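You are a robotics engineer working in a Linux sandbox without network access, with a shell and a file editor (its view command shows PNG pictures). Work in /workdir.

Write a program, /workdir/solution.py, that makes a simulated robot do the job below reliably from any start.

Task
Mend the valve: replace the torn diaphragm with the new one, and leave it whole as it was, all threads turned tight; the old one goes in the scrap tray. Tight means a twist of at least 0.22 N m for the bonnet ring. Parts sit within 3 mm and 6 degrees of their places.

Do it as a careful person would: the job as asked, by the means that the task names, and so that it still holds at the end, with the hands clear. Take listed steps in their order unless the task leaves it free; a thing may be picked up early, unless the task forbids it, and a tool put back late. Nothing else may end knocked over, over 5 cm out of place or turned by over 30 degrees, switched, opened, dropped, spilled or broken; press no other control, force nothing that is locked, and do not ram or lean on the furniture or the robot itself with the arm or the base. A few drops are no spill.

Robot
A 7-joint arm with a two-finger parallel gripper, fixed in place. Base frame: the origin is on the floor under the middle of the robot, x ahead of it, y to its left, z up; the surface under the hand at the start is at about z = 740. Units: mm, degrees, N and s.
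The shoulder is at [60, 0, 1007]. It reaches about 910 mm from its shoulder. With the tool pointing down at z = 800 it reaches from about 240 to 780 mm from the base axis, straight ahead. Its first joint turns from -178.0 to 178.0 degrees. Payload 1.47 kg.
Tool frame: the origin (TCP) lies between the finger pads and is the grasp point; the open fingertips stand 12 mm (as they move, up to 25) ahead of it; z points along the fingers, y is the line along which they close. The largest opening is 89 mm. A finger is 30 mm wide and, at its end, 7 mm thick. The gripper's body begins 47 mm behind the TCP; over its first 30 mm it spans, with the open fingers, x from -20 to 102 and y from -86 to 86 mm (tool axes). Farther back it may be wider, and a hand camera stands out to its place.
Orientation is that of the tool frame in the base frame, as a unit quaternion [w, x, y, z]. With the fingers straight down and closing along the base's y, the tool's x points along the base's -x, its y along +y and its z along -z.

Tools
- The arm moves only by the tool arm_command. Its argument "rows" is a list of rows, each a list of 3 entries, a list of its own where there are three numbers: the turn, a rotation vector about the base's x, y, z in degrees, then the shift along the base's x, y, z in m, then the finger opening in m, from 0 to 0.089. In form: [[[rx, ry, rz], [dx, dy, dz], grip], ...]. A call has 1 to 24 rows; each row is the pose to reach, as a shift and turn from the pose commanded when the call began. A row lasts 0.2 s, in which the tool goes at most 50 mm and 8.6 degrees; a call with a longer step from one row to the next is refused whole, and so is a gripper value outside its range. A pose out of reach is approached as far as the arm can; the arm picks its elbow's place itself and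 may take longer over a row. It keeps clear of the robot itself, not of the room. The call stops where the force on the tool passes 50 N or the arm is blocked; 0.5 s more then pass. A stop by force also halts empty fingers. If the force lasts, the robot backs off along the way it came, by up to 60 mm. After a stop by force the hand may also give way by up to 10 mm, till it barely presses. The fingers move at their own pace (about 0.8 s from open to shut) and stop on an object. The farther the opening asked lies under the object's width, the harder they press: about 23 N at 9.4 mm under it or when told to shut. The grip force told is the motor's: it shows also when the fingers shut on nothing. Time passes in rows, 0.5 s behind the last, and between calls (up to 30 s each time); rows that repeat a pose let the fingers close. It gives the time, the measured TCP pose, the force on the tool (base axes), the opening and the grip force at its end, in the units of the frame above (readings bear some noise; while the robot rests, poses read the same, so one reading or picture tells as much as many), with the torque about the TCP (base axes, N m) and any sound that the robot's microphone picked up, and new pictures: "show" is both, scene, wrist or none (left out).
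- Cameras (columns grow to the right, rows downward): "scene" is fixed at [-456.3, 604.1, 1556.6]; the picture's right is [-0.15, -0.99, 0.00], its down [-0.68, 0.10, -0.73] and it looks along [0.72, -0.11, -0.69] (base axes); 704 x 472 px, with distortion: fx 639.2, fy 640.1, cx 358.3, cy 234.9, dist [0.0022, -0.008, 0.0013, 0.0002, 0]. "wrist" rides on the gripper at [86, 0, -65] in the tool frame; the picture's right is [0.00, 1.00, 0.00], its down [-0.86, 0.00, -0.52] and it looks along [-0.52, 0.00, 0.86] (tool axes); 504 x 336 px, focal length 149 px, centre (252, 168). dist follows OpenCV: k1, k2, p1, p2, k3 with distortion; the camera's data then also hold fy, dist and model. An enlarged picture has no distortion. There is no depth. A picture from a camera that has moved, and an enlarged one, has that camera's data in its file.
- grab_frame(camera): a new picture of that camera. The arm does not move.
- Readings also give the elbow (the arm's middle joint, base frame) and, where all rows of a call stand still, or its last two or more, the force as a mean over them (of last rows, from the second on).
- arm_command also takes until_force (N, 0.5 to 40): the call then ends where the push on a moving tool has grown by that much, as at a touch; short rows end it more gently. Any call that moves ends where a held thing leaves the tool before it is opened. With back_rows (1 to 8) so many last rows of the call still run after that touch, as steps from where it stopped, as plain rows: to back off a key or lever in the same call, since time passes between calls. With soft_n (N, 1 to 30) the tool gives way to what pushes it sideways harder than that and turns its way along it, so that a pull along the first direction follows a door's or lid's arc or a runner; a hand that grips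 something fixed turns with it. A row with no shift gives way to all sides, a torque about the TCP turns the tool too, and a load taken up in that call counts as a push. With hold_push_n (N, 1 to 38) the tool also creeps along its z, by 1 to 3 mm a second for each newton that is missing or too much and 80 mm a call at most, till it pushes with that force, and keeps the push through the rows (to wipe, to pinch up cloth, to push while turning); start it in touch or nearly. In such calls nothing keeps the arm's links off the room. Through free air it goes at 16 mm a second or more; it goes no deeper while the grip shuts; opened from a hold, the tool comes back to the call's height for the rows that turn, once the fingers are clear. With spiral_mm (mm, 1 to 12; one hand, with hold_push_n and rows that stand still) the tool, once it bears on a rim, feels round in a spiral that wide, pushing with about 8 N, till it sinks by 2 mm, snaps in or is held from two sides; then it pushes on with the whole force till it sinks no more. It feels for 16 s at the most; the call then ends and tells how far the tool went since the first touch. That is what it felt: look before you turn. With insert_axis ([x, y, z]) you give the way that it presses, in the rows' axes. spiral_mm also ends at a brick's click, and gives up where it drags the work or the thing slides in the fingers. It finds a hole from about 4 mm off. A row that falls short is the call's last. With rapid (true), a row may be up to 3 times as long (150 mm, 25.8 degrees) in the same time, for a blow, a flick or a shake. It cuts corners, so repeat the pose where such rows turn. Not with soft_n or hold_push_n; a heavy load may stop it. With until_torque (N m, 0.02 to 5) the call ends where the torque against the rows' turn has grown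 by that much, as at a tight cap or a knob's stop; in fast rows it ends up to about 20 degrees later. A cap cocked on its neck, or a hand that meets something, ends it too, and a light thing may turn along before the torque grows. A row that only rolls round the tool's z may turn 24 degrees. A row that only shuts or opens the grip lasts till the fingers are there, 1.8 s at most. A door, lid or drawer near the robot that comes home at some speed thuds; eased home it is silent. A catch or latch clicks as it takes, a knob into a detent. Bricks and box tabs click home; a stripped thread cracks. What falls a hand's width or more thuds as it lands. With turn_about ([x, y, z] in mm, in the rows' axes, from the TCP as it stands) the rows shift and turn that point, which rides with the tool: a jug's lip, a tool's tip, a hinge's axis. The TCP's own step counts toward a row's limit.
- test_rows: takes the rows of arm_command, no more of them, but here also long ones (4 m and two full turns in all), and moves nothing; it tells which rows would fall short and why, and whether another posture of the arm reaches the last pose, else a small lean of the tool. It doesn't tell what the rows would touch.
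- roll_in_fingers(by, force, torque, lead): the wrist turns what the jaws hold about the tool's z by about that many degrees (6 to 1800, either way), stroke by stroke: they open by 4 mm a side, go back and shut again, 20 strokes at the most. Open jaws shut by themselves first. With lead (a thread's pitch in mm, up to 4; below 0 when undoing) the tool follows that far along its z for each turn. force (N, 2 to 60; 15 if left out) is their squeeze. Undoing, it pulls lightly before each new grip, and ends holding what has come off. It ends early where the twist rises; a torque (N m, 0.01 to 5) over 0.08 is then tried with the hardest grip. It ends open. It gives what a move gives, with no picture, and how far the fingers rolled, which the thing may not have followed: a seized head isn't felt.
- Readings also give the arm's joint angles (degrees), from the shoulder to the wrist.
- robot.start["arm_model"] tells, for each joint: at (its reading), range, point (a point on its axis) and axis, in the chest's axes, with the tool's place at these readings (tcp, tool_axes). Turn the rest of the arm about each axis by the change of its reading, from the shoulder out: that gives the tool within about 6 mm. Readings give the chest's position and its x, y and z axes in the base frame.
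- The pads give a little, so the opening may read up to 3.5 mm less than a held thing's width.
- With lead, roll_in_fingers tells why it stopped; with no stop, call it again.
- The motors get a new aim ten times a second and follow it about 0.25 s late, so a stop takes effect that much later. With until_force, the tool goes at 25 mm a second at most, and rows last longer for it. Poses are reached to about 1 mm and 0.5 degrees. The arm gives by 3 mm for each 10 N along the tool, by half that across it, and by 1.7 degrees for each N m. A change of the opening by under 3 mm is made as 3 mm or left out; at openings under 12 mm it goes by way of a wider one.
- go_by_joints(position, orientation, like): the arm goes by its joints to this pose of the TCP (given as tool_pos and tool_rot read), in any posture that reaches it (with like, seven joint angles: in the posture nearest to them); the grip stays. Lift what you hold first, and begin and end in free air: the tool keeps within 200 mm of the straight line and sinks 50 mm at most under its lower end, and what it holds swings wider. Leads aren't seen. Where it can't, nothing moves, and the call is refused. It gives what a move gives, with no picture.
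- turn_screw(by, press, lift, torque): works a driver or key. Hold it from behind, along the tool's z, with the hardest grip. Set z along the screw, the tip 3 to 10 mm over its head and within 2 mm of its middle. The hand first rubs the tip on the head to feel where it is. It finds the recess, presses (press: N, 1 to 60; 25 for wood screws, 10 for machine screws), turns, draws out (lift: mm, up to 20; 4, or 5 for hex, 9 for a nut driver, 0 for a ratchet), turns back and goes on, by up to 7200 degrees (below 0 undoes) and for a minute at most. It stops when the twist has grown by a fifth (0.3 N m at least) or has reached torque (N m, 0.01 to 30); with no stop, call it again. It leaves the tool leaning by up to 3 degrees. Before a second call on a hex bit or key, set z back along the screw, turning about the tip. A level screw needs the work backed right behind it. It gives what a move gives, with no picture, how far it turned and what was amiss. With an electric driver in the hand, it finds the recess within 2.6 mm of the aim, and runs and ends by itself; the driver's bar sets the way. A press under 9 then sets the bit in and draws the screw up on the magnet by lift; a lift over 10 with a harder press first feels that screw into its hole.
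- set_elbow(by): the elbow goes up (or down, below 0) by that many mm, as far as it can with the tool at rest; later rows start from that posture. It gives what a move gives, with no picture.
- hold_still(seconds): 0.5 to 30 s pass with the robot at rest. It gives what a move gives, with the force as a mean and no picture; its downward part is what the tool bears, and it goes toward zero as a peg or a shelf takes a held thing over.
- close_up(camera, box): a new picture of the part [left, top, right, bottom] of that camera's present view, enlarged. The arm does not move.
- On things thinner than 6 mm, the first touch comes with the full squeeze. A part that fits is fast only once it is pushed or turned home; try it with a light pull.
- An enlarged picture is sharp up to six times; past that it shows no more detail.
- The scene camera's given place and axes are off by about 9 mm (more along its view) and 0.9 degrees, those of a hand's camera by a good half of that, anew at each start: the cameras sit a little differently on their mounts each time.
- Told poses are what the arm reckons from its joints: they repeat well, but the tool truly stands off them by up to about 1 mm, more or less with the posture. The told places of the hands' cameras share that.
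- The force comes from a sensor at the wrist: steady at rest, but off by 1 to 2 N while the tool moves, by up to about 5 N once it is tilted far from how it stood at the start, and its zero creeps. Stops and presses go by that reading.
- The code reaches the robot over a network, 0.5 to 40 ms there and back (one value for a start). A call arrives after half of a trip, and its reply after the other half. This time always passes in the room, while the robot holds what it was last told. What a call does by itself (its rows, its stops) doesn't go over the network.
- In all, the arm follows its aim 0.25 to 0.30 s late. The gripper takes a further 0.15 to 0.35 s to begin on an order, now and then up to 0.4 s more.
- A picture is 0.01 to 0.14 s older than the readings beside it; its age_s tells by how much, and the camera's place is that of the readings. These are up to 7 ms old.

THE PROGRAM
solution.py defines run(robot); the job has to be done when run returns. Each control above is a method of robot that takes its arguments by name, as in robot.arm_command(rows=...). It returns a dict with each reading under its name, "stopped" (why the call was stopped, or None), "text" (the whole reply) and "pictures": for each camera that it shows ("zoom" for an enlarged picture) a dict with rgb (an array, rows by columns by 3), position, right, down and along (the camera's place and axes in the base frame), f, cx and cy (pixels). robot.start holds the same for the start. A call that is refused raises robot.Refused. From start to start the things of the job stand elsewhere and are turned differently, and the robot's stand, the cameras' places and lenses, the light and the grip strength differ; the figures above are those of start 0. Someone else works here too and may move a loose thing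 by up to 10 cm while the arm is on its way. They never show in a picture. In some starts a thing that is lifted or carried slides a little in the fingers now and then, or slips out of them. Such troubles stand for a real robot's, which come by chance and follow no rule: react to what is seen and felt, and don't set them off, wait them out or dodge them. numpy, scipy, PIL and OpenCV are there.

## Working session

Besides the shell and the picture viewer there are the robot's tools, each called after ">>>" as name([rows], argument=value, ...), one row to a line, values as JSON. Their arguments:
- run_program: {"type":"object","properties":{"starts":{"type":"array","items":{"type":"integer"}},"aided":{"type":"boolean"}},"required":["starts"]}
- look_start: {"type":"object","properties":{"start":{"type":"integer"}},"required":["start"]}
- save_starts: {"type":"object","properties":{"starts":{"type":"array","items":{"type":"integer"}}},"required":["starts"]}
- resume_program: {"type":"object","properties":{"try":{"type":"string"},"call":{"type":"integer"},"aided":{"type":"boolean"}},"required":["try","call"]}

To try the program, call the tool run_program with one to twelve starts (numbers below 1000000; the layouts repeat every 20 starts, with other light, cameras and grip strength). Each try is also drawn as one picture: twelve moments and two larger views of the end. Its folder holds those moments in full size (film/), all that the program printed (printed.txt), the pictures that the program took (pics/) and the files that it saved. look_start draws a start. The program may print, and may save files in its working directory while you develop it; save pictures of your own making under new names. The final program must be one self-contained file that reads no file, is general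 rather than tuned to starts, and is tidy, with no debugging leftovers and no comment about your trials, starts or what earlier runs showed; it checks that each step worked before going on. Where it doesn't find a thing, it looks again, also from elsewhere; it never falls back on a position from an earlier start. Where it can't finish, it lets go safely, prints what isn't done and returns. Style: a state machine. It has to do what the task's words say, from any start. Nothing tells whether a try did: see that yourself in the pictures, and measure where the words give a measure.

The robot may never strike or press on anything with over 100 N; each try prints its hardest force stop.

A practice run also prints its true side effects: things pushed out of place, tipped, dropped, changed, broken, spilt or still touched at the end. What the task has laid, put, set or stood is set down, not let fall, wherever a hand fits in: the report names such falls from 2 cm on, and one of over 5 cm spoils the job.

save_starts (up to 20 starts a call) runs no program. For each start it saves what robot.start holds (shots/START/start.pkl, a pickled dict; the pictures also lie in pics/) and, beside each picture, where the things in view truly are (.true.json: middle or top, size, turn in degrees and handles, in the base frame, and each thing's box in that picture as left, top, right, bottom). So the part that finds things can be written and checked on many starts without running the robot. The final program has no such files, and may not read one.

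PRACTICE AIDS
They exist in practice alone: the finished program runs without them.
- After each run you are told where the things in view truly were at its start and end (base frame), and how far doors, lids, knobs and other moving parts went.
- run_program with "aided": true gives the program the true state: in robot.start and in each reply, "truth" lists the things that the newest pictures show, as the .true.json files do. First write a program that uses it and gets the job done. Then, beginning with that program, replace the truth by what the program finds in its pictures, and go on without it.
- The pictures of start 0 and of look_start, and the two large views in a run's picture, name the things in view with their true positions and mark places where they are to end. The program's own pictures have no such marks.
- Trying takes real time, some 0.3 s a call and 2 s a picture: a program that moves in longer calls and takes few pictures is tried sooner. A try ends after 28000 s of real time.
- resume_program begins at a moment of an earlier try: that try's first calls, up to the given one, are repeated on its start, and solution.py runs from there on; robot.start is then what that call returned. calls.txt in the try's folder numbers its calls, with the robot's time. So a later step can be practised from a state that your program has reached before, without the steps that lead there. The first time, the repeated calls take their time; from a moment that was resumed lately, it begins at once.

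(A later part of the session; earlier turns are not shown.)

```bash
cd /workdir; wc -l src/*.py; cat dev/mk.sh; cat src/d_job.py
```

```text
  382 src/a_vision.py
   37 src/b_colour.py
  158 src/c_arm.py
  719 src/d_job.py
 1296 total
cd /workdir/src; cat [a-z]_*.py > /workdir/dev/sol.py
cat /workdir/dev/sol.py /workdir/dev/harness.py $1 > /workdir/solution.py; python3 -m py_compile /workdir/solution.py


# ---------------------------------------------------------------- the job

HIGH = 1060.0               # the hand clears everything on the table from here
BOARD = TABLE + 12.0
TRAY_FLOOR = TABLE + 4.0
LEAFLETS = 122.0            # how far behind the valve's axis the leaflets begin
SLACK = 18.0                # how much wider than a part the fingers open round it
STEEPEST = 70.0             # the most that the hand can lean just over the table
THREAD_LEAD = 3.8
TWIST = 0.33                # N m, with a margin over the 0.22 that count as tight
FOUND = 0.33                # the least quality of a fit that counts as having seen the part

Grip = namedtuple("Grip", "aim width opening rights")     # rights: leaning the hand can bring the part upright


class Unfinished(Exception):
    """The job can't go on."""


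class Part:
    """seat: height of its foot in the valve; entry: where the fit gets close on the way down;
    width, hold: the opening that holds it upright, and the fingertips' height over its foot;
    sure: the quality of a fit that leaves no doubt; tilts: how else than upright it can come to rest;
    waist: the height and width at which it is taken then."""

    def __init__(self, name, shape, seat, entry, width, hold, sure, tilts, waist=None, colour=None):
        self.name, self.shape, self.colour, self.sure = name, shape, colour, sure
        self.seat, self.entry, self.width, self.hold = RIM + seat, RIM + entry, width, hold
        self.tilts, self.waist = tilts, waist or (12.0, width)
        self.radius, self.height = shape.outline.max(0)
        self.shapes = ((shape, 0.0),)
        self.spin = 30.0 if len(shape.phases) > 1 else 0.01
        self.pose = None
        self.in_valve = False
        self.fell = False       # since it was last set down
        self.turned = 0.0       # about the vertical, since it left the valve

    def middle(self):
        return self.pose.at + self.pose.axes[:, 2] * self.height / 2

    def tipped(self):
        return tilt(self.pose) > 30

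    def alike(self):
        """Its pose and, if it lies on its side and both its ends are alike, that pose end for end."""
        at, axes = self.pose
        other = Pose(at + axes[:, 2] * self.height, axes * [1, -1, -1])
        return [self.pose, other] if self.tipped() and 180 not in self.tilts else [self.pose]

    def skin(self):
        points = joined([circle(r, z) for r, z in self.shape.outline if r > 0])[0][::3]
        return points @ self.pose.axes.T + self.pose.at

    def rise(self, axes):
        """How high the middle of its foot is when it touches a level surface, turned so."""
        up = np.clip(axes[2, 2], -1, 1)
        return float((self.shape.outline @ [np.sqrt(1 - up * up), -up]).max())

    def tilted(self, angles, step):
        """Its poses at these tilts, to all sides, with its middle at the origin."""
        turns = [turn(angle * heading(side)) for angle in angles for side in range(0, 360 if angle % 180 else 1, step)]
        return [pose for axes in turns for pose in spun(self.shape, Pose(-axes[:, 2] * self.height / 2, axes))[::3]]

    def lying(self, point):
        """The poses other than upright in which it can rest on a level surface, over this point of it."""
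        return [Pose(level(point + at, point[2] + self.rise(axes)), axes) for at, axes in self.tilted(self.tilts, 15)]

    def holds(self, pose, yaws):
        """Where it can be taken, as (how unusual, the fingertips' place, yaw, width, rights)."""
        at, axis = pose.at, pose.axes[:, 2]
        if not self.tipped():
            return [(abs(aside) / 2, at + axis * self.hold + aside * heading(yaw), yaw, self.width, True)
                    for yaw in yaws for aside in (0, 10, -10)]
        waist, middle = (at + axis * z - 14 * UP for z in (self.waist[0], self.height / 2))
        if tilt(pose) > 160:
            return [(0, waist + 8 * heading(yaw), yaw, self.waist[1], True) for yaw in yaws]
        along = bearing(axis)
        holds = [(0, waist + 8 * heading(along), along, self.waist[1], True)]
        for yaw, aside in itertools.product((along, along + 180), (0, 10, -10)):
            holds += [(12 + abs(aside) / 2, waist + aside * heading(yaw), yaw, self.waist[1], False),
                      (15 + abs(aside) / 2, middle + aside * heading(yaw + 90), yaw + 90, self.height, False)]
        return holds


class Mender:
    """A state machine: each state does one thing, checks it and returns the next state."""

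    def __init__(self, robot):
        self.arm = Arm(robot)
        self.first_views = [self.arm.lens, View(robot.start["pictures"]["scene"])]
        self.ring = Part("bonnet ring", NUT, -12, 8, 57.5, 3.5, 0.6, (18, 90, 180), colour="green")
        self.bonnet = Part("bonnet", CAP, 0, 10, 42.8, 6.0, 0.56, (18, 98, 124, 180))
        self.spring = Part("spring", COIL, -5, 10, 18.2, 16.5, 0.42, (90,))
        self.support = Part("support ring", HOOP, -5, 0, 35.7, 6.5, 0.7, (22, 90))
        self.torn = Part("torn diaphragm", DISC, -8, 0, 10.8, 9.5, 0.62, (22, 130, 180), (1.5, 33.0))
        self.new = Part("new diaphragm", DISC, -8, 0, 10.8, 9.5, 0.66, (22, 130, 180), (1.5, 33.0), "blue")
        upper = [self.ring, self.bonnet, self.spring, self.support]
        self.parts = upper + [self.torn, self.new]
        scrap = [(self.torn, "tray")]       # comes again at the end, to make sure that it still lies there
        self.steps = ([(part, "table") for part in upper] + scrap
                      + [(part, "valve") for part in [self.new] + upper[::-1]] + scrap)
        self.tries = 0
        self.valve = self.frame = self.yaw = None     # the valve's axis, the bench's axes, the hand's usual yaw
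        self.tray = self.overview = self.tiles = None
        self.plan = self.grasp = None                 # the planned grip; the held part's pose in the hand
        self.taken = []                               # spots on the table that proved not to be free
        self.tried = []                               # the hand's poses in grips that haven't brought the part up

    @property
    def part(self):
        return self.steps[0][0]

    @property
    def goal(self):
        return self.steps[0][1]

    def run(self):
        state = self.find_valve
        try:
            while state:
                try:
                    state = state()
                except (Trouble, self.arm.robot.Refused) as trouble:
                    print(f"{state.__name__}: {trouble}")
                    self.count_try(trouble)
                    state = self.recover
        except Unfinished as reason:
            self.give_up(reason)

    def count_try(self, reason):
        self.tries += 1
        if self.tries > 12:
            raise Unfinished(reason)

    # ------------------------------------------------------------ the bench

    def on_bench(self, away, left, z):
        return level(self.valve + self.frame @ [away, left, 0], z)

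    def drawn_back(self, point, limit):
        """The point, brought forward so that it lies no more than limit behind the valve."""
        return point - self.frame[:, 0] * max(0, (point - self.valve) @ self.frame[:, 0] - limit)

    def in_front(self, point):
        away, left, _ = (point - self.valve) @ self.frame
        return -260 < away < LEAFLETS + 15 and abs(left) < 520

    def in_tray(self, point, margin):
        return (self.tray is not None and
                cv2.pointPolygonTest(self.tray.points, (float(point[0]), float(point[1])), True) > margin)

    def surface(self, point):
        away, left, _ = (point - self.valve) @ self.frame
        if abs(away) < 45 and abs(left) < 135:
            return BOARD
        return TRAY_FLOOR if self.in_tray(point, 0) else TABLE

    def other_parts(self):
        return [p for p in self.parts if p.pose is not None and p is not self.part]

    def obstacles(self):
        """Points on all that the hand has to keep clear of."""
        fixed = [grid(span(45, 7.5), span(135, 7.5), [BOARD]), grid([-18, 0, 18], span(135, 7.5), [TABLE + 52]),
                 circle(25, RIM)[0], grid([-18, 0, 18], [-95, -78, -60], [RIM + 10]),
                 grid([LEAFLETS], span(440, 15), np.arange(1005, TABLE + 45, -30)),
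                 grid(LEAFLETS + np.arange(0, 200, 30), span(440, 30), [1005])]
        points = [np.vstack(fixed) @ self.frame.T + level(self.valve, 0)]
        if self.tray is not None:
            rim = cv2.boxPoints(cv2.minAreaRect(self.tray.points))
            points += [line(level(a, TABLE + 20), level(b, TABLE + 20), 7)[0] for a, b in zip(rim, np.roll(rim, 1, 0))]
        return np.vstack(points + [p.skin() for p in self.other_parts()])

    def in_the_way(self):
        """What may hide the part in the valve."""
        return [(BODY, upright(self.valve, RIM))] + [(p.shape, p.pose) for p in self.other_parts() if p.in_valve]

    # ------------------------------------------------------------ ways and poses of the hand

    def travel_height(self):
        top = max([RIM + 16] + [p.pose.at[2] + p.height for p in self.parts if p.in_valve])
        return top + 10 + max(26.0, self.grasp.at[2] + 4 if self.grasp else 0)

    def travel(self, aim):
        """Up, across above everything near the valve, and down; wide turns are made clear of the leaflets."""
        arm, height = self.arm, self.travel_height()
        if apart(arm.aim.at, aim.at) > 8 or abs(arm.aim.yaw - aim.yaw) > 10:
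            start, end = (Aim(level(a.at, max(height, a.at[2])), a.yaw, min(a.lean, 0.0)) for a in (arm.aim, aim))
            way = [start, end]
            if abs(start.yaw - end.yaw) > 25:
                way[1:1] = [Aim(self.drawn_back(a.at, -5), a.yaw, 0.0) for a in way]
            for stop in way:
                self.approach(stop)
        self.approach(aim)

    def approach(self, aim):
        now = self.arm.aim
        if np.linalg.norm(now.at - aim.at) > 2 or np.hypot(now.yaw - aim.yaw, now.lean - aim.lean) > 1:
            self.arm.move(aim, step=28)

    def usual_yaw(self, point):
        return min(self.yaw, wrist_zero(point) + 158)

    def hover(self, point):
        """Goes over a point of the table, or as near to it as the leaflets and the arm's reach allow."""
        at = in_reach(level(self.drawn_back(point, 30), self.travel_height()))
        self.travel(Aim(at, self.usual_yaw(at), 0.0))

    def go_to_overview(self, away=20, left=0, swing=0):
        self.arm.opening = WIDE
        at = in_reach(self.on_bench(away, left, 1000))
        self.travel(Aim(at, min(bearing(self.frame[:, 0]) + 170 - swing, wrist_zero(at) + 158), 0.0))

    def straighten(self):
        """Puts the arm's posture right, high above the table and back from the valve."""
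        zero = wrist_zero(self.valve)
        aim = Aim(level(SHOULDER + min(apart(self.valve, SHOULDER) - 60, 450) * heading(zero), HIGH), zero + 140, 0.0)
        (self.arm.move if self.frame is None else self.travel)(aim)
        self.arm.unswivel()

    def grips(self, pose):
        """The ways to take the part at this pose, as (how unusual, pose, grip with the fingertips' place)."""
        part, zero = self.part, wrist_zero(pose.at)
        leeway = 10.0 if part.tipped() else part.height - part.hold - 4.5
        choices = [part.holds(pose, [self.usual_yaw(pose.at)] + list(zero + span(160, 10))),
                   (0, -5, -10, -15, -20, 10), (0, leeway / 2, leeway), (SLACK, 7)]
        if part.in_valve and not part.tipped():
            choices = [choice[:1] for choice in choices]
        surface, righting = self.surface(part.middle()), np.clip(STEEPEST - tilt(pose), -20, 0)
        for (unusual, point, yaw, width, rights), lean, raised, slack in itertools.product(*choices):
            yaw = zero + min(max(wrap(yaw - zero), -170), 170)
            unusual += abs(yaw - self.yaw) / 30 + abs(lean - righting * rights) / 2 + raised / 2 + (SLACK - slack) / 4
            z = max(point[2] + raised + abs(lean) / 10, surface + 2 + abs(lean) / 5)
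            yield unusual, pose, Grip(Aim(level(point, z), yaw, lean), width, width + slack, rights)

    def plan_grip(self):
        """Of the grips in reach, the one that is clearest, most like the usual one and hasn't failed."""
        part, height, best = self.part, self.travel_height(), (np.inf, None, None)
        obstacles = self.obstacles()
        obstacles = obstacles[np.hypot(*(obstacles - part.middle())[:, :2].T) < 260]
        for cost, pose, grip in sorted((way for pose in part.alike() for way in self.grips(pose)), key=first):
            if cost >= best[0]:
                break
            aim = grip.aim._replace(at=grip.aim.at - grip.aim.axes[:, 2] * fingertip(grip.width))
            if max(aim.reach(), aim._replace(at=level(aim.at, height)).reach()) < 714:
                gap = clearance(aim, grip.opening, obstacles)
                cost += 20 * (gap < 0.5) + 3 * max(0, 4 - gap) + 0.3 * max(0, 12 - gap)
                cost += 15 * sum(apart(aim.at, old.at) < 7 and abs(aim.yaw - old.yaw) < 25 for old in self.tried)
                best = min(best, (cost, pose, grip._replace(aim=aim)), key=first)
        if best[1] is None:
            raise Unfinished(f"the {part.name} is out of reach")
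        _, part.pose, self.plan = best

    def pitch(self):
        """The lean of the hand that has the held part upright; if none does, the one at which it was taken."""
        axis = self.grasp.axes[:, 2]
        return wrap(np.degrees(np.arctan2(axis[0], -axis[2])) - 90) + 90 if self.plan.rights else self.plan.aim.lean

    def aim_to_put(self, point, yaw):
        """The hand's pose that has the held part on this point, as upright as it needs to be and can be."""
        aim = Aim(point, yaw, float(np.clip(self.pitch(), -25, 0 if self.goal == "tray" else STEEPEST)))
        return aim._replace(at=point - aim.axes @ self.grasp.at + UP * self.part.rise(aim.axes @ self.grasp.axes))

    def free_spot(self):
        """The nearest plain piece of table with room for the held part and the hand, and the yaw for it."""
        obstacles = self.obstacles()
        low = obstacles[obstacles[:, 2] < RIM + 12]
        others = [p.middle() for p in self.other_parts()]
        busy = (np.linalg.norm(self.overview.field, axis=2) > 0.5).astype(np.float32)
        patch = np.array([p for p in grid(span(45, 3), span(45, 3), [0]) if np.hypot(p[0], p[1]) < 45])
        rated = []
        for away, left in grid([-155, -125, -95, -50, 0], span(320, 15)):
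            spot = self.on_bench(away, left, TABLE)
            if (self.surface(spot) != TABLE or np.hypot(*(low - spot)[:, :2].T).min() < 48
                    or any(apart(spot, other) < 84 for other in others)):
                continue
< truncated lines 286-417 >
... Unfinished("the valve isn't to be seen")

    def calibrate(self):
        arm, views, zero = self.arm, [], wrist_zero(self.valve)
        self.straighten()
        arm.move(Aim(level(self.valve, 1000), zero + 155, 0.0))
        for height, half, yaws in ((930, 58, (155, 65)), (877, 42, (65, -25, -115, 155))):
            for yaw in yaws:
                arm.move(Aim(level(self.valve, height), zero + yaw, 0.0))
                views.append(arm.look(self.valve + 13 * UP, half))
            arm.mount_error, self.valve, seen = calibrate(views, self.valve)
            if min(seen) < 0.25:
                arm.mount_error = np.zeros(6)
                raise Trouble("the views of the valve don't agree")
        for part in self.parts[:-1]:
            part.pose, part.in_valve = upright(self.valve, part.seat), True
        return self.survey

    def survey(self):
        """Finds the way the pipe runs, the tray and the new diaphragm, and keeps pictures of the bare table."""
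        arm, zero = self.arm, wrist_zero(self.valve)
        arm.move(Aim(level(self.valve, 1000), zero + 155, 0.0))
        view = arm.look(level(self.valve, BOARD), 160)
        strip = np.array([p for p in grid(span(48, 2), span(135, 5), [TABLE + 20]) if abs(p[1]) > 35])
        ways = [turn(UP * (zero + swing)) for swing in span(90, 1.0)]
        self.frame = max(ways, key=lambda way: view.agreement(*view.trace(strip @ way.T + level(self.valve, 0),
                                                                          way[:, 1])).mean())
        self.yaw = min(bearing(self.frame[:, 0]) + 150, zero + 150)
        self.go_to_overview()
        self.tiles = self.take_tiles()
        self.overview = arm.look(arm.hand.at, 1000)
        self.see_tray(self.overview)
        patches = [p for p in colour_patches(self.overview, "blue", TABLE + 3)
                   if 120 < p.area < 1600 and self.in_front(p.at)]
        if patches:
            self.new.pose = upright(max(patches, key=lambda p: p.area).at, TABLE)
        return self.locate

    def search(self):
        """Looks for a part that isn't where it was: in the valve if it was near it, then over the whole table."""
        part, arm = self.part, self.arm
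        self.count_try(f"the {part.name} isn't to be found")
        last, least = part.pose, FOUND if part.in_valve else FOUND + 0.12
        part.pose, part.in_valve = None, False
        if last is not None and apart(last.at, self.valve) < 60:
            for yaw in (self.yaw, self.yaw - 70):
                self.travel(Aim(level(self.valve, self.travel_height()), yaw, 0.0))
                seen, pose = self.see_in_valve(arm.look(level(self.valve, part.seat + part.height / 2), 45))
                if seen > least:
                    part.pose, part.in_valve = pose, True
                    self.plan_grip()
                    return self.grip
        for away, left, swing in ((20, 0, 0), (-20, 170, 60), (-20, -170, 30)):
            self.go_to_overview(away, left, swing)
            self.see_tray(arm.look(arm.hand.at, 1000))
            views, places = self.take_tiles(), []
            if part.colour:
                places += [p.at for view in views + [arm.look_from_room()]
                           for p in colour_patches(view, part.colour, TABLE + 6) if 120 < p.area < 4500]
            if left == 0:
                places += changes(self.tiles, views)[:12] + ([last.at] if last else [])
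            looked_at, best = [p.middle() for p in self.other_parts()], (FOUND, None)
            for place in filter(self.in_front, places):
                if best[0] < part.sure and all(apart(place, other) > 22 for other in looked_at):
                    looked_at.append(place)
                    self.hover(place)
                    view = arm.look(level(place, TABLE + 9), 40 + part.radius)
                    best = max(best, self.see_resting(view, place, 30), key=first)
            if best[1]:
                part.pose = best[1]
                return self.locate
        raise Unfinished(f"the {part.name} isn't to be found")

    def locate(self):
        """Goes over the part and looks until two looks agree on where it is."""
        part, arm = self.part, self.arm
        if part.pose is None:
            return self.search
        if arm.swivelled():
            self.straighten()
        for count in range(8):
            self.plan_grip()
            arm.opening = self.plan.opening
            close = max(part.skin()[:, 2].max() + 45, TABLE + 75)
            aim = self.plan.aim
            self.travel(aim._replace(at=level(aim.at, close if count or part.in_valve else self.travel_height())))
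            if part.in_valve:
                view = arm.look(part.middle(), 40)
                seen, pose = self.see_in_valve(view)
            else:
                view = arm.look(part.middle(), 45 if count else 40 + part.radius)
                seen, pose = self.see_resting(view, part.middle(), 20 if count else 35)
            if seen < FOUND:
                return self.search
            before, part.pose = part.middle(), pose
            if part.in_valve:
                self.see_seat(view)
            elif self.scrapped():
                return self.next_step
            if part.in_valve or (count and apart(before, part.middle()) < 2):
                self.plan_grip()
                return self.grip
        raise Trouble(f"the {part.name} doesn't come to rest")

    def scrapped(self):
        """Whether the part is meant for the tray and lies in it; one that fell there is to be set down anew."""
        return (self.goal == "tray" and (not self.part.fell or self.tries > 6)
                and self.see_tray(self.arm.look(self.arm.hand.at, 1000)) and self.in_tray(self.part.middle(), 18))

    # ------------------------------------------------------------ states: handling

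    def grip(self):
        part, arm, aim = self.part, self.arm, self.plan.aim
        arm.opening = self.plan.opening
        self.tried.append(aim)
        self.travel(aim._replace(at=level(aim.at, arm.aim.at[2])))
        arm.move(aim.raised(3), step=10, until_force=4)
        arm.settle(aim.raised(3), 15, 0.35 if part.in_valve else 0.6)
        arm.shift(UP * (aim.at[2] - arm.hand.at[2]), until_force=4)
        if arm.hand.at[2] > aim.at[2] + 2.5:
            raise Trouble(f"the fingers met something beside the {part.name}")
        hand = arm.hand
        arm.set_fingers(self.plan.width - 14)
        self.grasp = Pose((part.pose.at - hand.at) @ hand.axes * [1, 0, 1], hand.axes.T @ part.pose.axes)
        if not self.holding():
            self.grasp = None
            raise Trouble(f"the fingers missed the {part.name}")
        if part is self.ring and part.in_valve and part.pose.at[2] < part.entry + 2:
            return self.check_twist if self.goal == "valve" and self.seated(part.pose) else self.unscrew
        return self.lift

    def unscrew(self):
        arm, self.grasp, grasp = self.arm, None, self.grasp
        for _ in range(4):
            arm.set_fingers(self.ring.width + SLACK)
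            arm.move(Aim(level(self.plan.aim.at, arm.aim.at[2]), wrist_zero(self.valve) + 30, 0.0))
            if "come off" in arm.roll(by=-1200, force=min(30 + 10 * self.tries, 60), lead=-THREAD_LEAD):
                self.grasp, arm.opening = grasp, self.ring.width - 14
                return self.lift
        raise Trouble("the bonnet ring hasn't come off")

    def lift(self):
        part, arm = self.part, self.arm
        stopped = arm.shift(UP * 30, step=10, until_force=min(20 + 5 * self.tries, 38))
        self.check_hold()
        if stopped:
            self.grasp = None
            raise Trouble(f"the {part.name} holds fast")
        part.in_valve, self.tried = False, []
        if self.goal == "tray":
            return self.discard
        return self.insert if self.goal == "valve" and self.plan.rights and self.pitch() < 30 else self.park

    def set_down(self, spot, yaw):
        """Lowers the held part onto the surface at a spot until it touches, and lets go."""
        part, arm = self.part, self.arm
        self.travel(self.aim_to_put(spot + 48 * UP, yaw))
        self.check_hold()
        self.see_grasp()
        self.taken.append(spot)
        arm.move(self.aim_to_put(spot + 6 * UP, yaw), step=5, until_force=3)
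        touched = arm.shift(UP * -14, step=1, until_force=2)
        self.check_hold()
        if not touched:
            raise Trouble(f"the {part.name} met no surface")
        self.taken.pop()
        at, axes = self.held()
        self.let_go(upright(at, spot[2]) if tilt(Pose(at, axes)) < 60 else Pose(at, axes))

    def let_go(self, pose):
        part, arm = self.part, self.arm
        part.turned += arm.aim.yaw - self.plan.aim.yaw
        part.pose, part.fell, self.grasp = pose, False, None
        arm.set_fingers(self.plan.width + SLACK)
        arm.shift(UP * max(part.skin()[:, 2].max() + 45 - arm.hand.at[2], 30), step=20)
        arm.wait(0.5)

    def park(self):
        """Sets the part on the table; one that was taken lying is swung up onto its foot on the way."""
        self.set_down(*self.free_spot())
        return self.check_resting

    def discard(self):
        arm = self.arm
        places = [self.on_bench(-20, left, TABLE) for left in (-170, 0, 170, -340)]
        for place in ([self.tray.at] if self.tray else []) + places:
            self.hover(place)
            self.check_hold()
            if self.see_tray(arm.look(arm.hand.at, 1000)):
                self.set_down(level(self.tray.at, TRAY_FLOOR), self.usual_yaw(self.tray.at))
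                return self.check_resting
        raise Unfinished("the scrap tray isn't to be seen")

    def check_resting(self):
        part = self.part
        seen, pose = self.see_resting(self.arm.look(part.middle(), 50), part.middle(), 20)
        if seen < FOUND:
            return self.search
        part.pose = pose
        if self.scrapped() or (self.goal == "table" and not part.tipped()):
            return self.next_step
        self.count_try(f"the {part.name} can't be brought to the {self.goal}")
        return self.locate

    def insert(self):
        """Sets the held part over the valve and feels it in, trying again a little aside where it catches."""
        part, arm, yaw = self.part, self.arm, self.yaw
        if part is self.bonnet:
            yaw = float(np.clip(self.plan.aim.yaw - part.turned, yaw - 100, wrist_zero(self.valve) + 170))
        self.travel(self.aim_to_put(level(self.valve, RIM + 45 if part is self.ring else part.entry + 14), yaw))
        for count in range(9):
            self.check_hold()
            if not self.see_grasp() and self.tries < 6:
                return self.park
            axis = (self.valve + self.bonnet.pose.at) / 2 if part is self.ring else self.valve
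            aside = min(0.6 * count, 0.5 + 0.1 * count) * heading(yaw + 180 * count + 45 * (count // 3))
            above = self.aim_to_put(level(axis + aside, part.entry + 1), yaw)
            arm.move(above.raised(1), step=5, until_force=4)
            arm.settle(above, self.grasp.at[2], 0.25)
            lowest = RIM - 2 if part is self.ring else part.seat
            if not arm.shift(UP * -6, step=0.5, until_force=1.5):
                arm.shift(UP * (lowest - 3 - self.held().at[2]), step=0.7, until_force=2)
            self.check_hold()
            if self.held().at[2] < max(part.entry - 5.5, lowest + 2):
                part.in_valve = True
                if part is self.ring:
                    return self.screw_on
                self.let_go(upright(self.valve, part.seat))
                return self.check_seated
            arm.shift(UP * (part.entry + 6 - self.held().at[2]), step=5)
        raise Trouble(f"the {part.name} doesn't go in")

    def check_seated(self):
        part = self.part
        view = self.arm.look(part.middle(), 40)
        seen, pose = self.see_in_valve(view)
        if seen < FOUND:
            return self.search
        part.pose = pose
        if not self.seated(pose):
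            raise Trouble(f"the {part.name} isn't seated")
        self.see_seat(view)
        return self.next_step

    def screw_on(self):
        """Runs the ring down its thread; whether it is home and tight shows when it is taken again."""
        self.grasp, self.ring.pose = None, upright(self.valve, self.ring.seat)
        for _ in range(3):
            if self.arm.roll(by=1200, force=20, lead=THREAD_LEAD, torque=TWIST):
                break
        self.let_go(self.ring.pose)
        self.count_try("the bonnet ring doesn't go home and tight")
        return self.locate

    def check_twist(self):
        """Turns the ring on by small steps until it bears the twist; single readings scatter, so a mean counts."""
        self.grasp, twists = None, [0.0] * 8
        self.arm.set_fingers(0)
        for _ in range(36):
            twists = twists[1:] + [self.arm.wring(1.5)]
            if np.mean(twists) > TWIST:
                self.let_go(self.ring.pose)
                print(f"The bonnet ring bears a twist of {np.mean(twists):.2f} N m.")
                return self.check_seated
        return self.screw_on

    def next_step(self):
        if len(self.steps) == 1:
            self.go_to_overview()
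            print("The valve is mended.")
            return None
        self.steps.pop(0)
        self.tries, self.tried = 0, []
        return self.locate

    # ------------------------------------------------------------ states: when things go wrong

    def recover(self):
        part, arm = self.part, self.arm
        if self.frame is None:
            arm.shift(UP * max(0, HIGH - arm.hand.at[2]))
            self.first_views = [arm.look(arm.hand.at, 1000), arm.look_from_room()]
            return self.find_valve
        arm.wait(1.0)
        if self.holding():
            return self.lift
        lost = self.grasp is not None
        if lost:
            part.pose, part.fell, self.grasp = self.held(), True, None
        arm.set_fingers(max(arm.width, self.plan.opening if self.plan else 0))
        arm.shift(UP * max(0, self.travel_height() - arm.hand.at[2]), step=20)
        return self.search if lost else self.locate

    def give_up(self, reason):
        """Sets down what is held, takes the hand away and tells what is left."""
        arm = self.arm
        try:
            if self.holding():
                arm.shift(UP * 30, step=10)
                self.set_down(*self.free_spot())
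        except (Trouble, Unfinished, arm.robot.Refused) as trouble:
            print(f"While letting go: {trouble}")
            arm.shift(UP * (TABLE + 20 - arm.hand.at[2]), step=2, until_force=3)
        arm.set_fingers(arm.width + SLACK)
        arm.shift(UP * max(0, 950 - arm.hand.at[2]))
        left = ", ".join(f"{part.name} to the {goal}" for part, goal in self.steps[:-1] or self.steps)
        print(f"Stopped: {reason}. Not done: {left}.")


def run(robot):
    Mender(robot).run()
```

```bash
cd /workdir; sed -n 280,420p src/d_job.py
```

```text
            steep = self.pitch() > 30 and self.goal != "tray"
            best_yaw = wrist_zero(spot) if steep else self.yaw
            for yaw in best_yaw + span(40, 20) if steep else [self.usual_yaw(spot)]:
                aim = self.aim_to_put(spot, yaw)
                if 300 < aim.reach() < 680 and clearance(aim, self.plan.width + SLACK, obstacles) > 8:
                    rated.append((np.hypot(away, left) + 2 * max(0, -95 - away) + 2000 * clutter
                                  + 2 * abs(yaw - best_yaw), spot, yaw))
        if not rated:
            raise Unfinished(f"there is no room on the table for the {self.part.name}")
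        return min(rated, key=first)[1:]

    def held(self):
        """The held part's pose on the bench."""
        hand = self.arm.hand
        return Pose(hand.at + hand.axes @ self.grasp.at, hand.axes @ self.grasp.axes)

    def holding(self):
        return self.grasp is not None and self.plan.width - 4.5 < self.arm.width < self.plan.width + 4

    def check_hold(self):
        if not self.holding():
            raise Trouble(f"the {self.part.name} has left the fingers")

    # ------------------------------------------------------------ seeing

    def take_tiles(self):
        return [self.arm.look(self.on_bench(-45, left, TABLE), 150) for left in (0, 290, -290)]

    def see_tray(self, view):
        patches = [p for p in colour_patches(view, "red", TABLE + 16) if 9000 < p.area < 20000 and self.in_front(p.at)]
        if patches:
            self.tray = min(patches, key=lambda p: abs(p.area - 13600))
        return bool(patches)

    def see_resting(self, view, near, within):
        """The part on the table, the board or in the tray, near a point, as (quality, pose)."""
        part, standing, lying = self.part, [(0.0, None)], [(0.0, None)]
        for z in {self.surface(near + shift) for shift in grid(*[span(within, within / 2)] * 2, [0])}:
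            for fits, poses, step, freedom in (
                    (standing, spun(part.shape, upright(near, z)), 0.9, [5, 5, 0.01, 0.01, 0.01, part.spin]),
                    (lying, part.lying(level(near, z)), 1.2, [5, 5, 0.5, 12, 12, 15])):
                guesses = scan(view, part.shapes, poses, grid(span(within, step), span(within, step), [0]), step)
                seen, pose = best_fit(view, part.shapes, guesses, freedom)
                if pose and all(apart(pose.at, p.middle()) > p.radius + 5 for p in self.other_parts()):
                    fits.append((seen - 0.15 * (self.surface(pose.at) != z), pose))
        return likelier(max(standing, key=first), max(lying, key=first))

    def see_in_valve(self, view):
        """The part in or on the valve, seated or not, as (quality, pose)."""
        part = self.part
        others, seat = self.in_the_way(), upright(self.valve, part.seat)
        guesses = scan(view, part.shapes, spun(part.shape, seat), grid(span(2, 0.4), span(2, 0.4), [0]), 0.4, others)
        home = best_fit(view, part.shapes, guesses, [1.5, 1.5, 0.1, 0.5, 0.5, part.spin], others)
        if home[0] > part.sure:
            return home
        guesses = []
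        for angles, rise in (((0, 10, 20), 5), ((0, 12, 24, 36) + (55, 90) * (part is self.spring), 20)):
            middle = seat.at + UP * (part.height / 2 + rise)
            poses = [Pose(middle + at, axes) for at, axes in part.tilted(angles, 30)]
            shifts = grid(span(4 + rise / 3, 1.3), span(4 + rise / 3, 1.3), span(4 + rise / 3, 1.8))
            guesses += scan(view, part.shapes, poses, shifts, 1.3, others)
        return likelier(home, best_fit(view, part.shapes, guesses, [3, 3, 5, 10, 10, part.spin], others))

    def seated(self, pose):
        return abs(pose.at[2] - self.part.seat) < 2.2 and tilt(pose) < 3.5 and apart(pose.at, self.valve) < 3

    def see_seat(self, view):
        """Keeps the valve's axis up to date, since the arm's errors change with its posture."""
        shapes, others = ((BODY, 0.0),), [(p.shape, p.pose) for p in self.parts if p.in_valve]
        guesses = scan(view, shapes, [upright(self.valve, RIM)], grid(span(2, 0.4), span(2, 0.4), [0]), 0.4, others)
        seen, pose = best_fit(view, shapes, guesses, [2, 2, 0.01, 0.01, 0.01, 0.01], others)
        if seen > FOUND and not self.bonnet.in_valve:
            self.valve = self.valve + 0.5 * (pose.at - self.valve)

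    def see_grasp(self):
        """Measures how the held part sits in the fingers; returns whether it sits as it should."""
        part, hand, believed = self.part, self.arm.hand, self.held()
        squash = hand.axes @ np.diag([1, 0.842 if part.shape is DISC else 1, 1]) @ hand.axes.T
        middle = believed.at + believed.axes[:, 2] * part.height / 2
        view = self.arm.look(middle, max(35, part.radius + 14))
        others = self.in_the_way()[1:]
        shifts, fits = grid(span(9, 0.75), span(0.8, 0.75), span(9, 1.0)) @ hand.axes.T, []
        for pitches, share in (((0,), 0.4), ((0, -10, 10, -20, 20), 1.0)):
            poses = [Pose(at, squash @ axes) for pitch in pitches for swing in [turn(pitch * hand.axes[:, 1])]
                     for at, axes in spun(part.shape, Pose(middle + swing @ (believed.at - middle),
                                                           swing @ believed.axes))]
            guesses = scan(view, part.shapes, poses, shifts * share, 0.75 * share, others)
            fits.append(best_fit(view, part.shapes, guesses, [5, 1, 5, 1, 8, part.spin], others, hand.axes))
        seen, pose = likelier(*fits)
        if seen < FOUND - 0.05:
            return False
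        pose = Pose(pose.at, np.linalg.solve(squash, pose.axes))
        ray, slid = unit(middle - view.eye), pose.at - believed.at
        pitch = np.degrees(np.linalg.norm(np.cross(pose.axes[:, 2], believed.axes[:, 2])))
        if pitch < 2 and abs(slid @ ray) < 2.2 and np.linalg.norm(np.cross(slid, ray)) < 1.5:
            # One view tells little along its ray, so a small change counts mostly across it.
            centre = pose.at + pose.axes[:, 2] * part.height / 2
            centre -= (0.75 if part is self.spring else 0.4) * ((centre - middle) @ ray) * ray
            pose = Pose(centre - believed.axes[:, 2] * part.height / 2, believed.axes)
        self.grasp = Pose((pose.at - hand.at) @ hand.axes, hand.axes.T @ pose.axes)
        sunk = self.grasp.at[2] - part.hold - fingertip(part.width)
        return abs(self.grasp.at[0]) < 5 and -3 < sunk < 3.5 and abs(self.pitch()) < (3 if part is self.ring else 6.5)

    # ------------------------------------------------------------ states: finding out where things are

    def find_valve(self):
        arm, tried = self.arm, []
        if arm.aim.at[2] < HIGH:
            arm.move(arm.aim._replace(at=level(arm.aim.at, HIGH)))
        views = self.first_views
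        for side in (30, 70, -10, 110, -50, None):
            patches = [p for view in views for p in colour_patches(view, "green", RIM)
                       if 600 < p.area < 7000 and 300 < apart(p.at, SHOULDER) < 750]
            for patch in sorted(patches, key=lambda p: abs(np.log(p.area / 3000))):
                if any(apart(patch.at, other) < 25 for other in tried):
                    continue
                tried.append(patch.at)
                zero = wrist_zero(patch.at)
                arm.move(Aim(level(patch.at - 70 * heading(zero), HIGH), zero + 150, 0.0))
                view = arm.look(patch.at, 90)
                shifts = grid(span(70, 1.5), span(70, 1.5), [0])
                guesses = scan(view, WHOLE_VALVE, [upright(patch.at, RIM)], shifts, 1.5)
                seen, pose = best_fit(view, WHOLE_VALVE, guesses, [9, 9, 9, 0.01, 0.01, 0.01])
                if seen > 0.3:
                    self.valve = view.lift(view.project(pose.at), RIM)
                    return self.calibrate
            if side is not None:
                arm.move(Aim(level(SHOULDER + 450 * heading(side), HIGH + 40), side + 150, 0.0))
                views = [arm.look(arm.hand.at, 1000), arm.look_from_room()]
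        raise Unfinished("the valve isn't to be seen")

    def calibrate(self):
        arm, views, zero = self.arm, [], wrist_zero(self.valve)
        self.straighten()
        arm.move(Aim(level(self.valve, 1000), zero + 155, 0.0))
        for height, half, yaws in ((930, 58, (155, 65)), (877, 42, (65, -25, -115, 155))):
            for yaw in yaws:
                arm.move(Aim(level(self.valve, height), zero + yaw, 0.0))
                views.append(arm.look(self.valve + 13 * UP, half))
            arm.mount_error, self.valve, seen = calibrate(views, self.valve)
            if min(seen) < 0.25:
```

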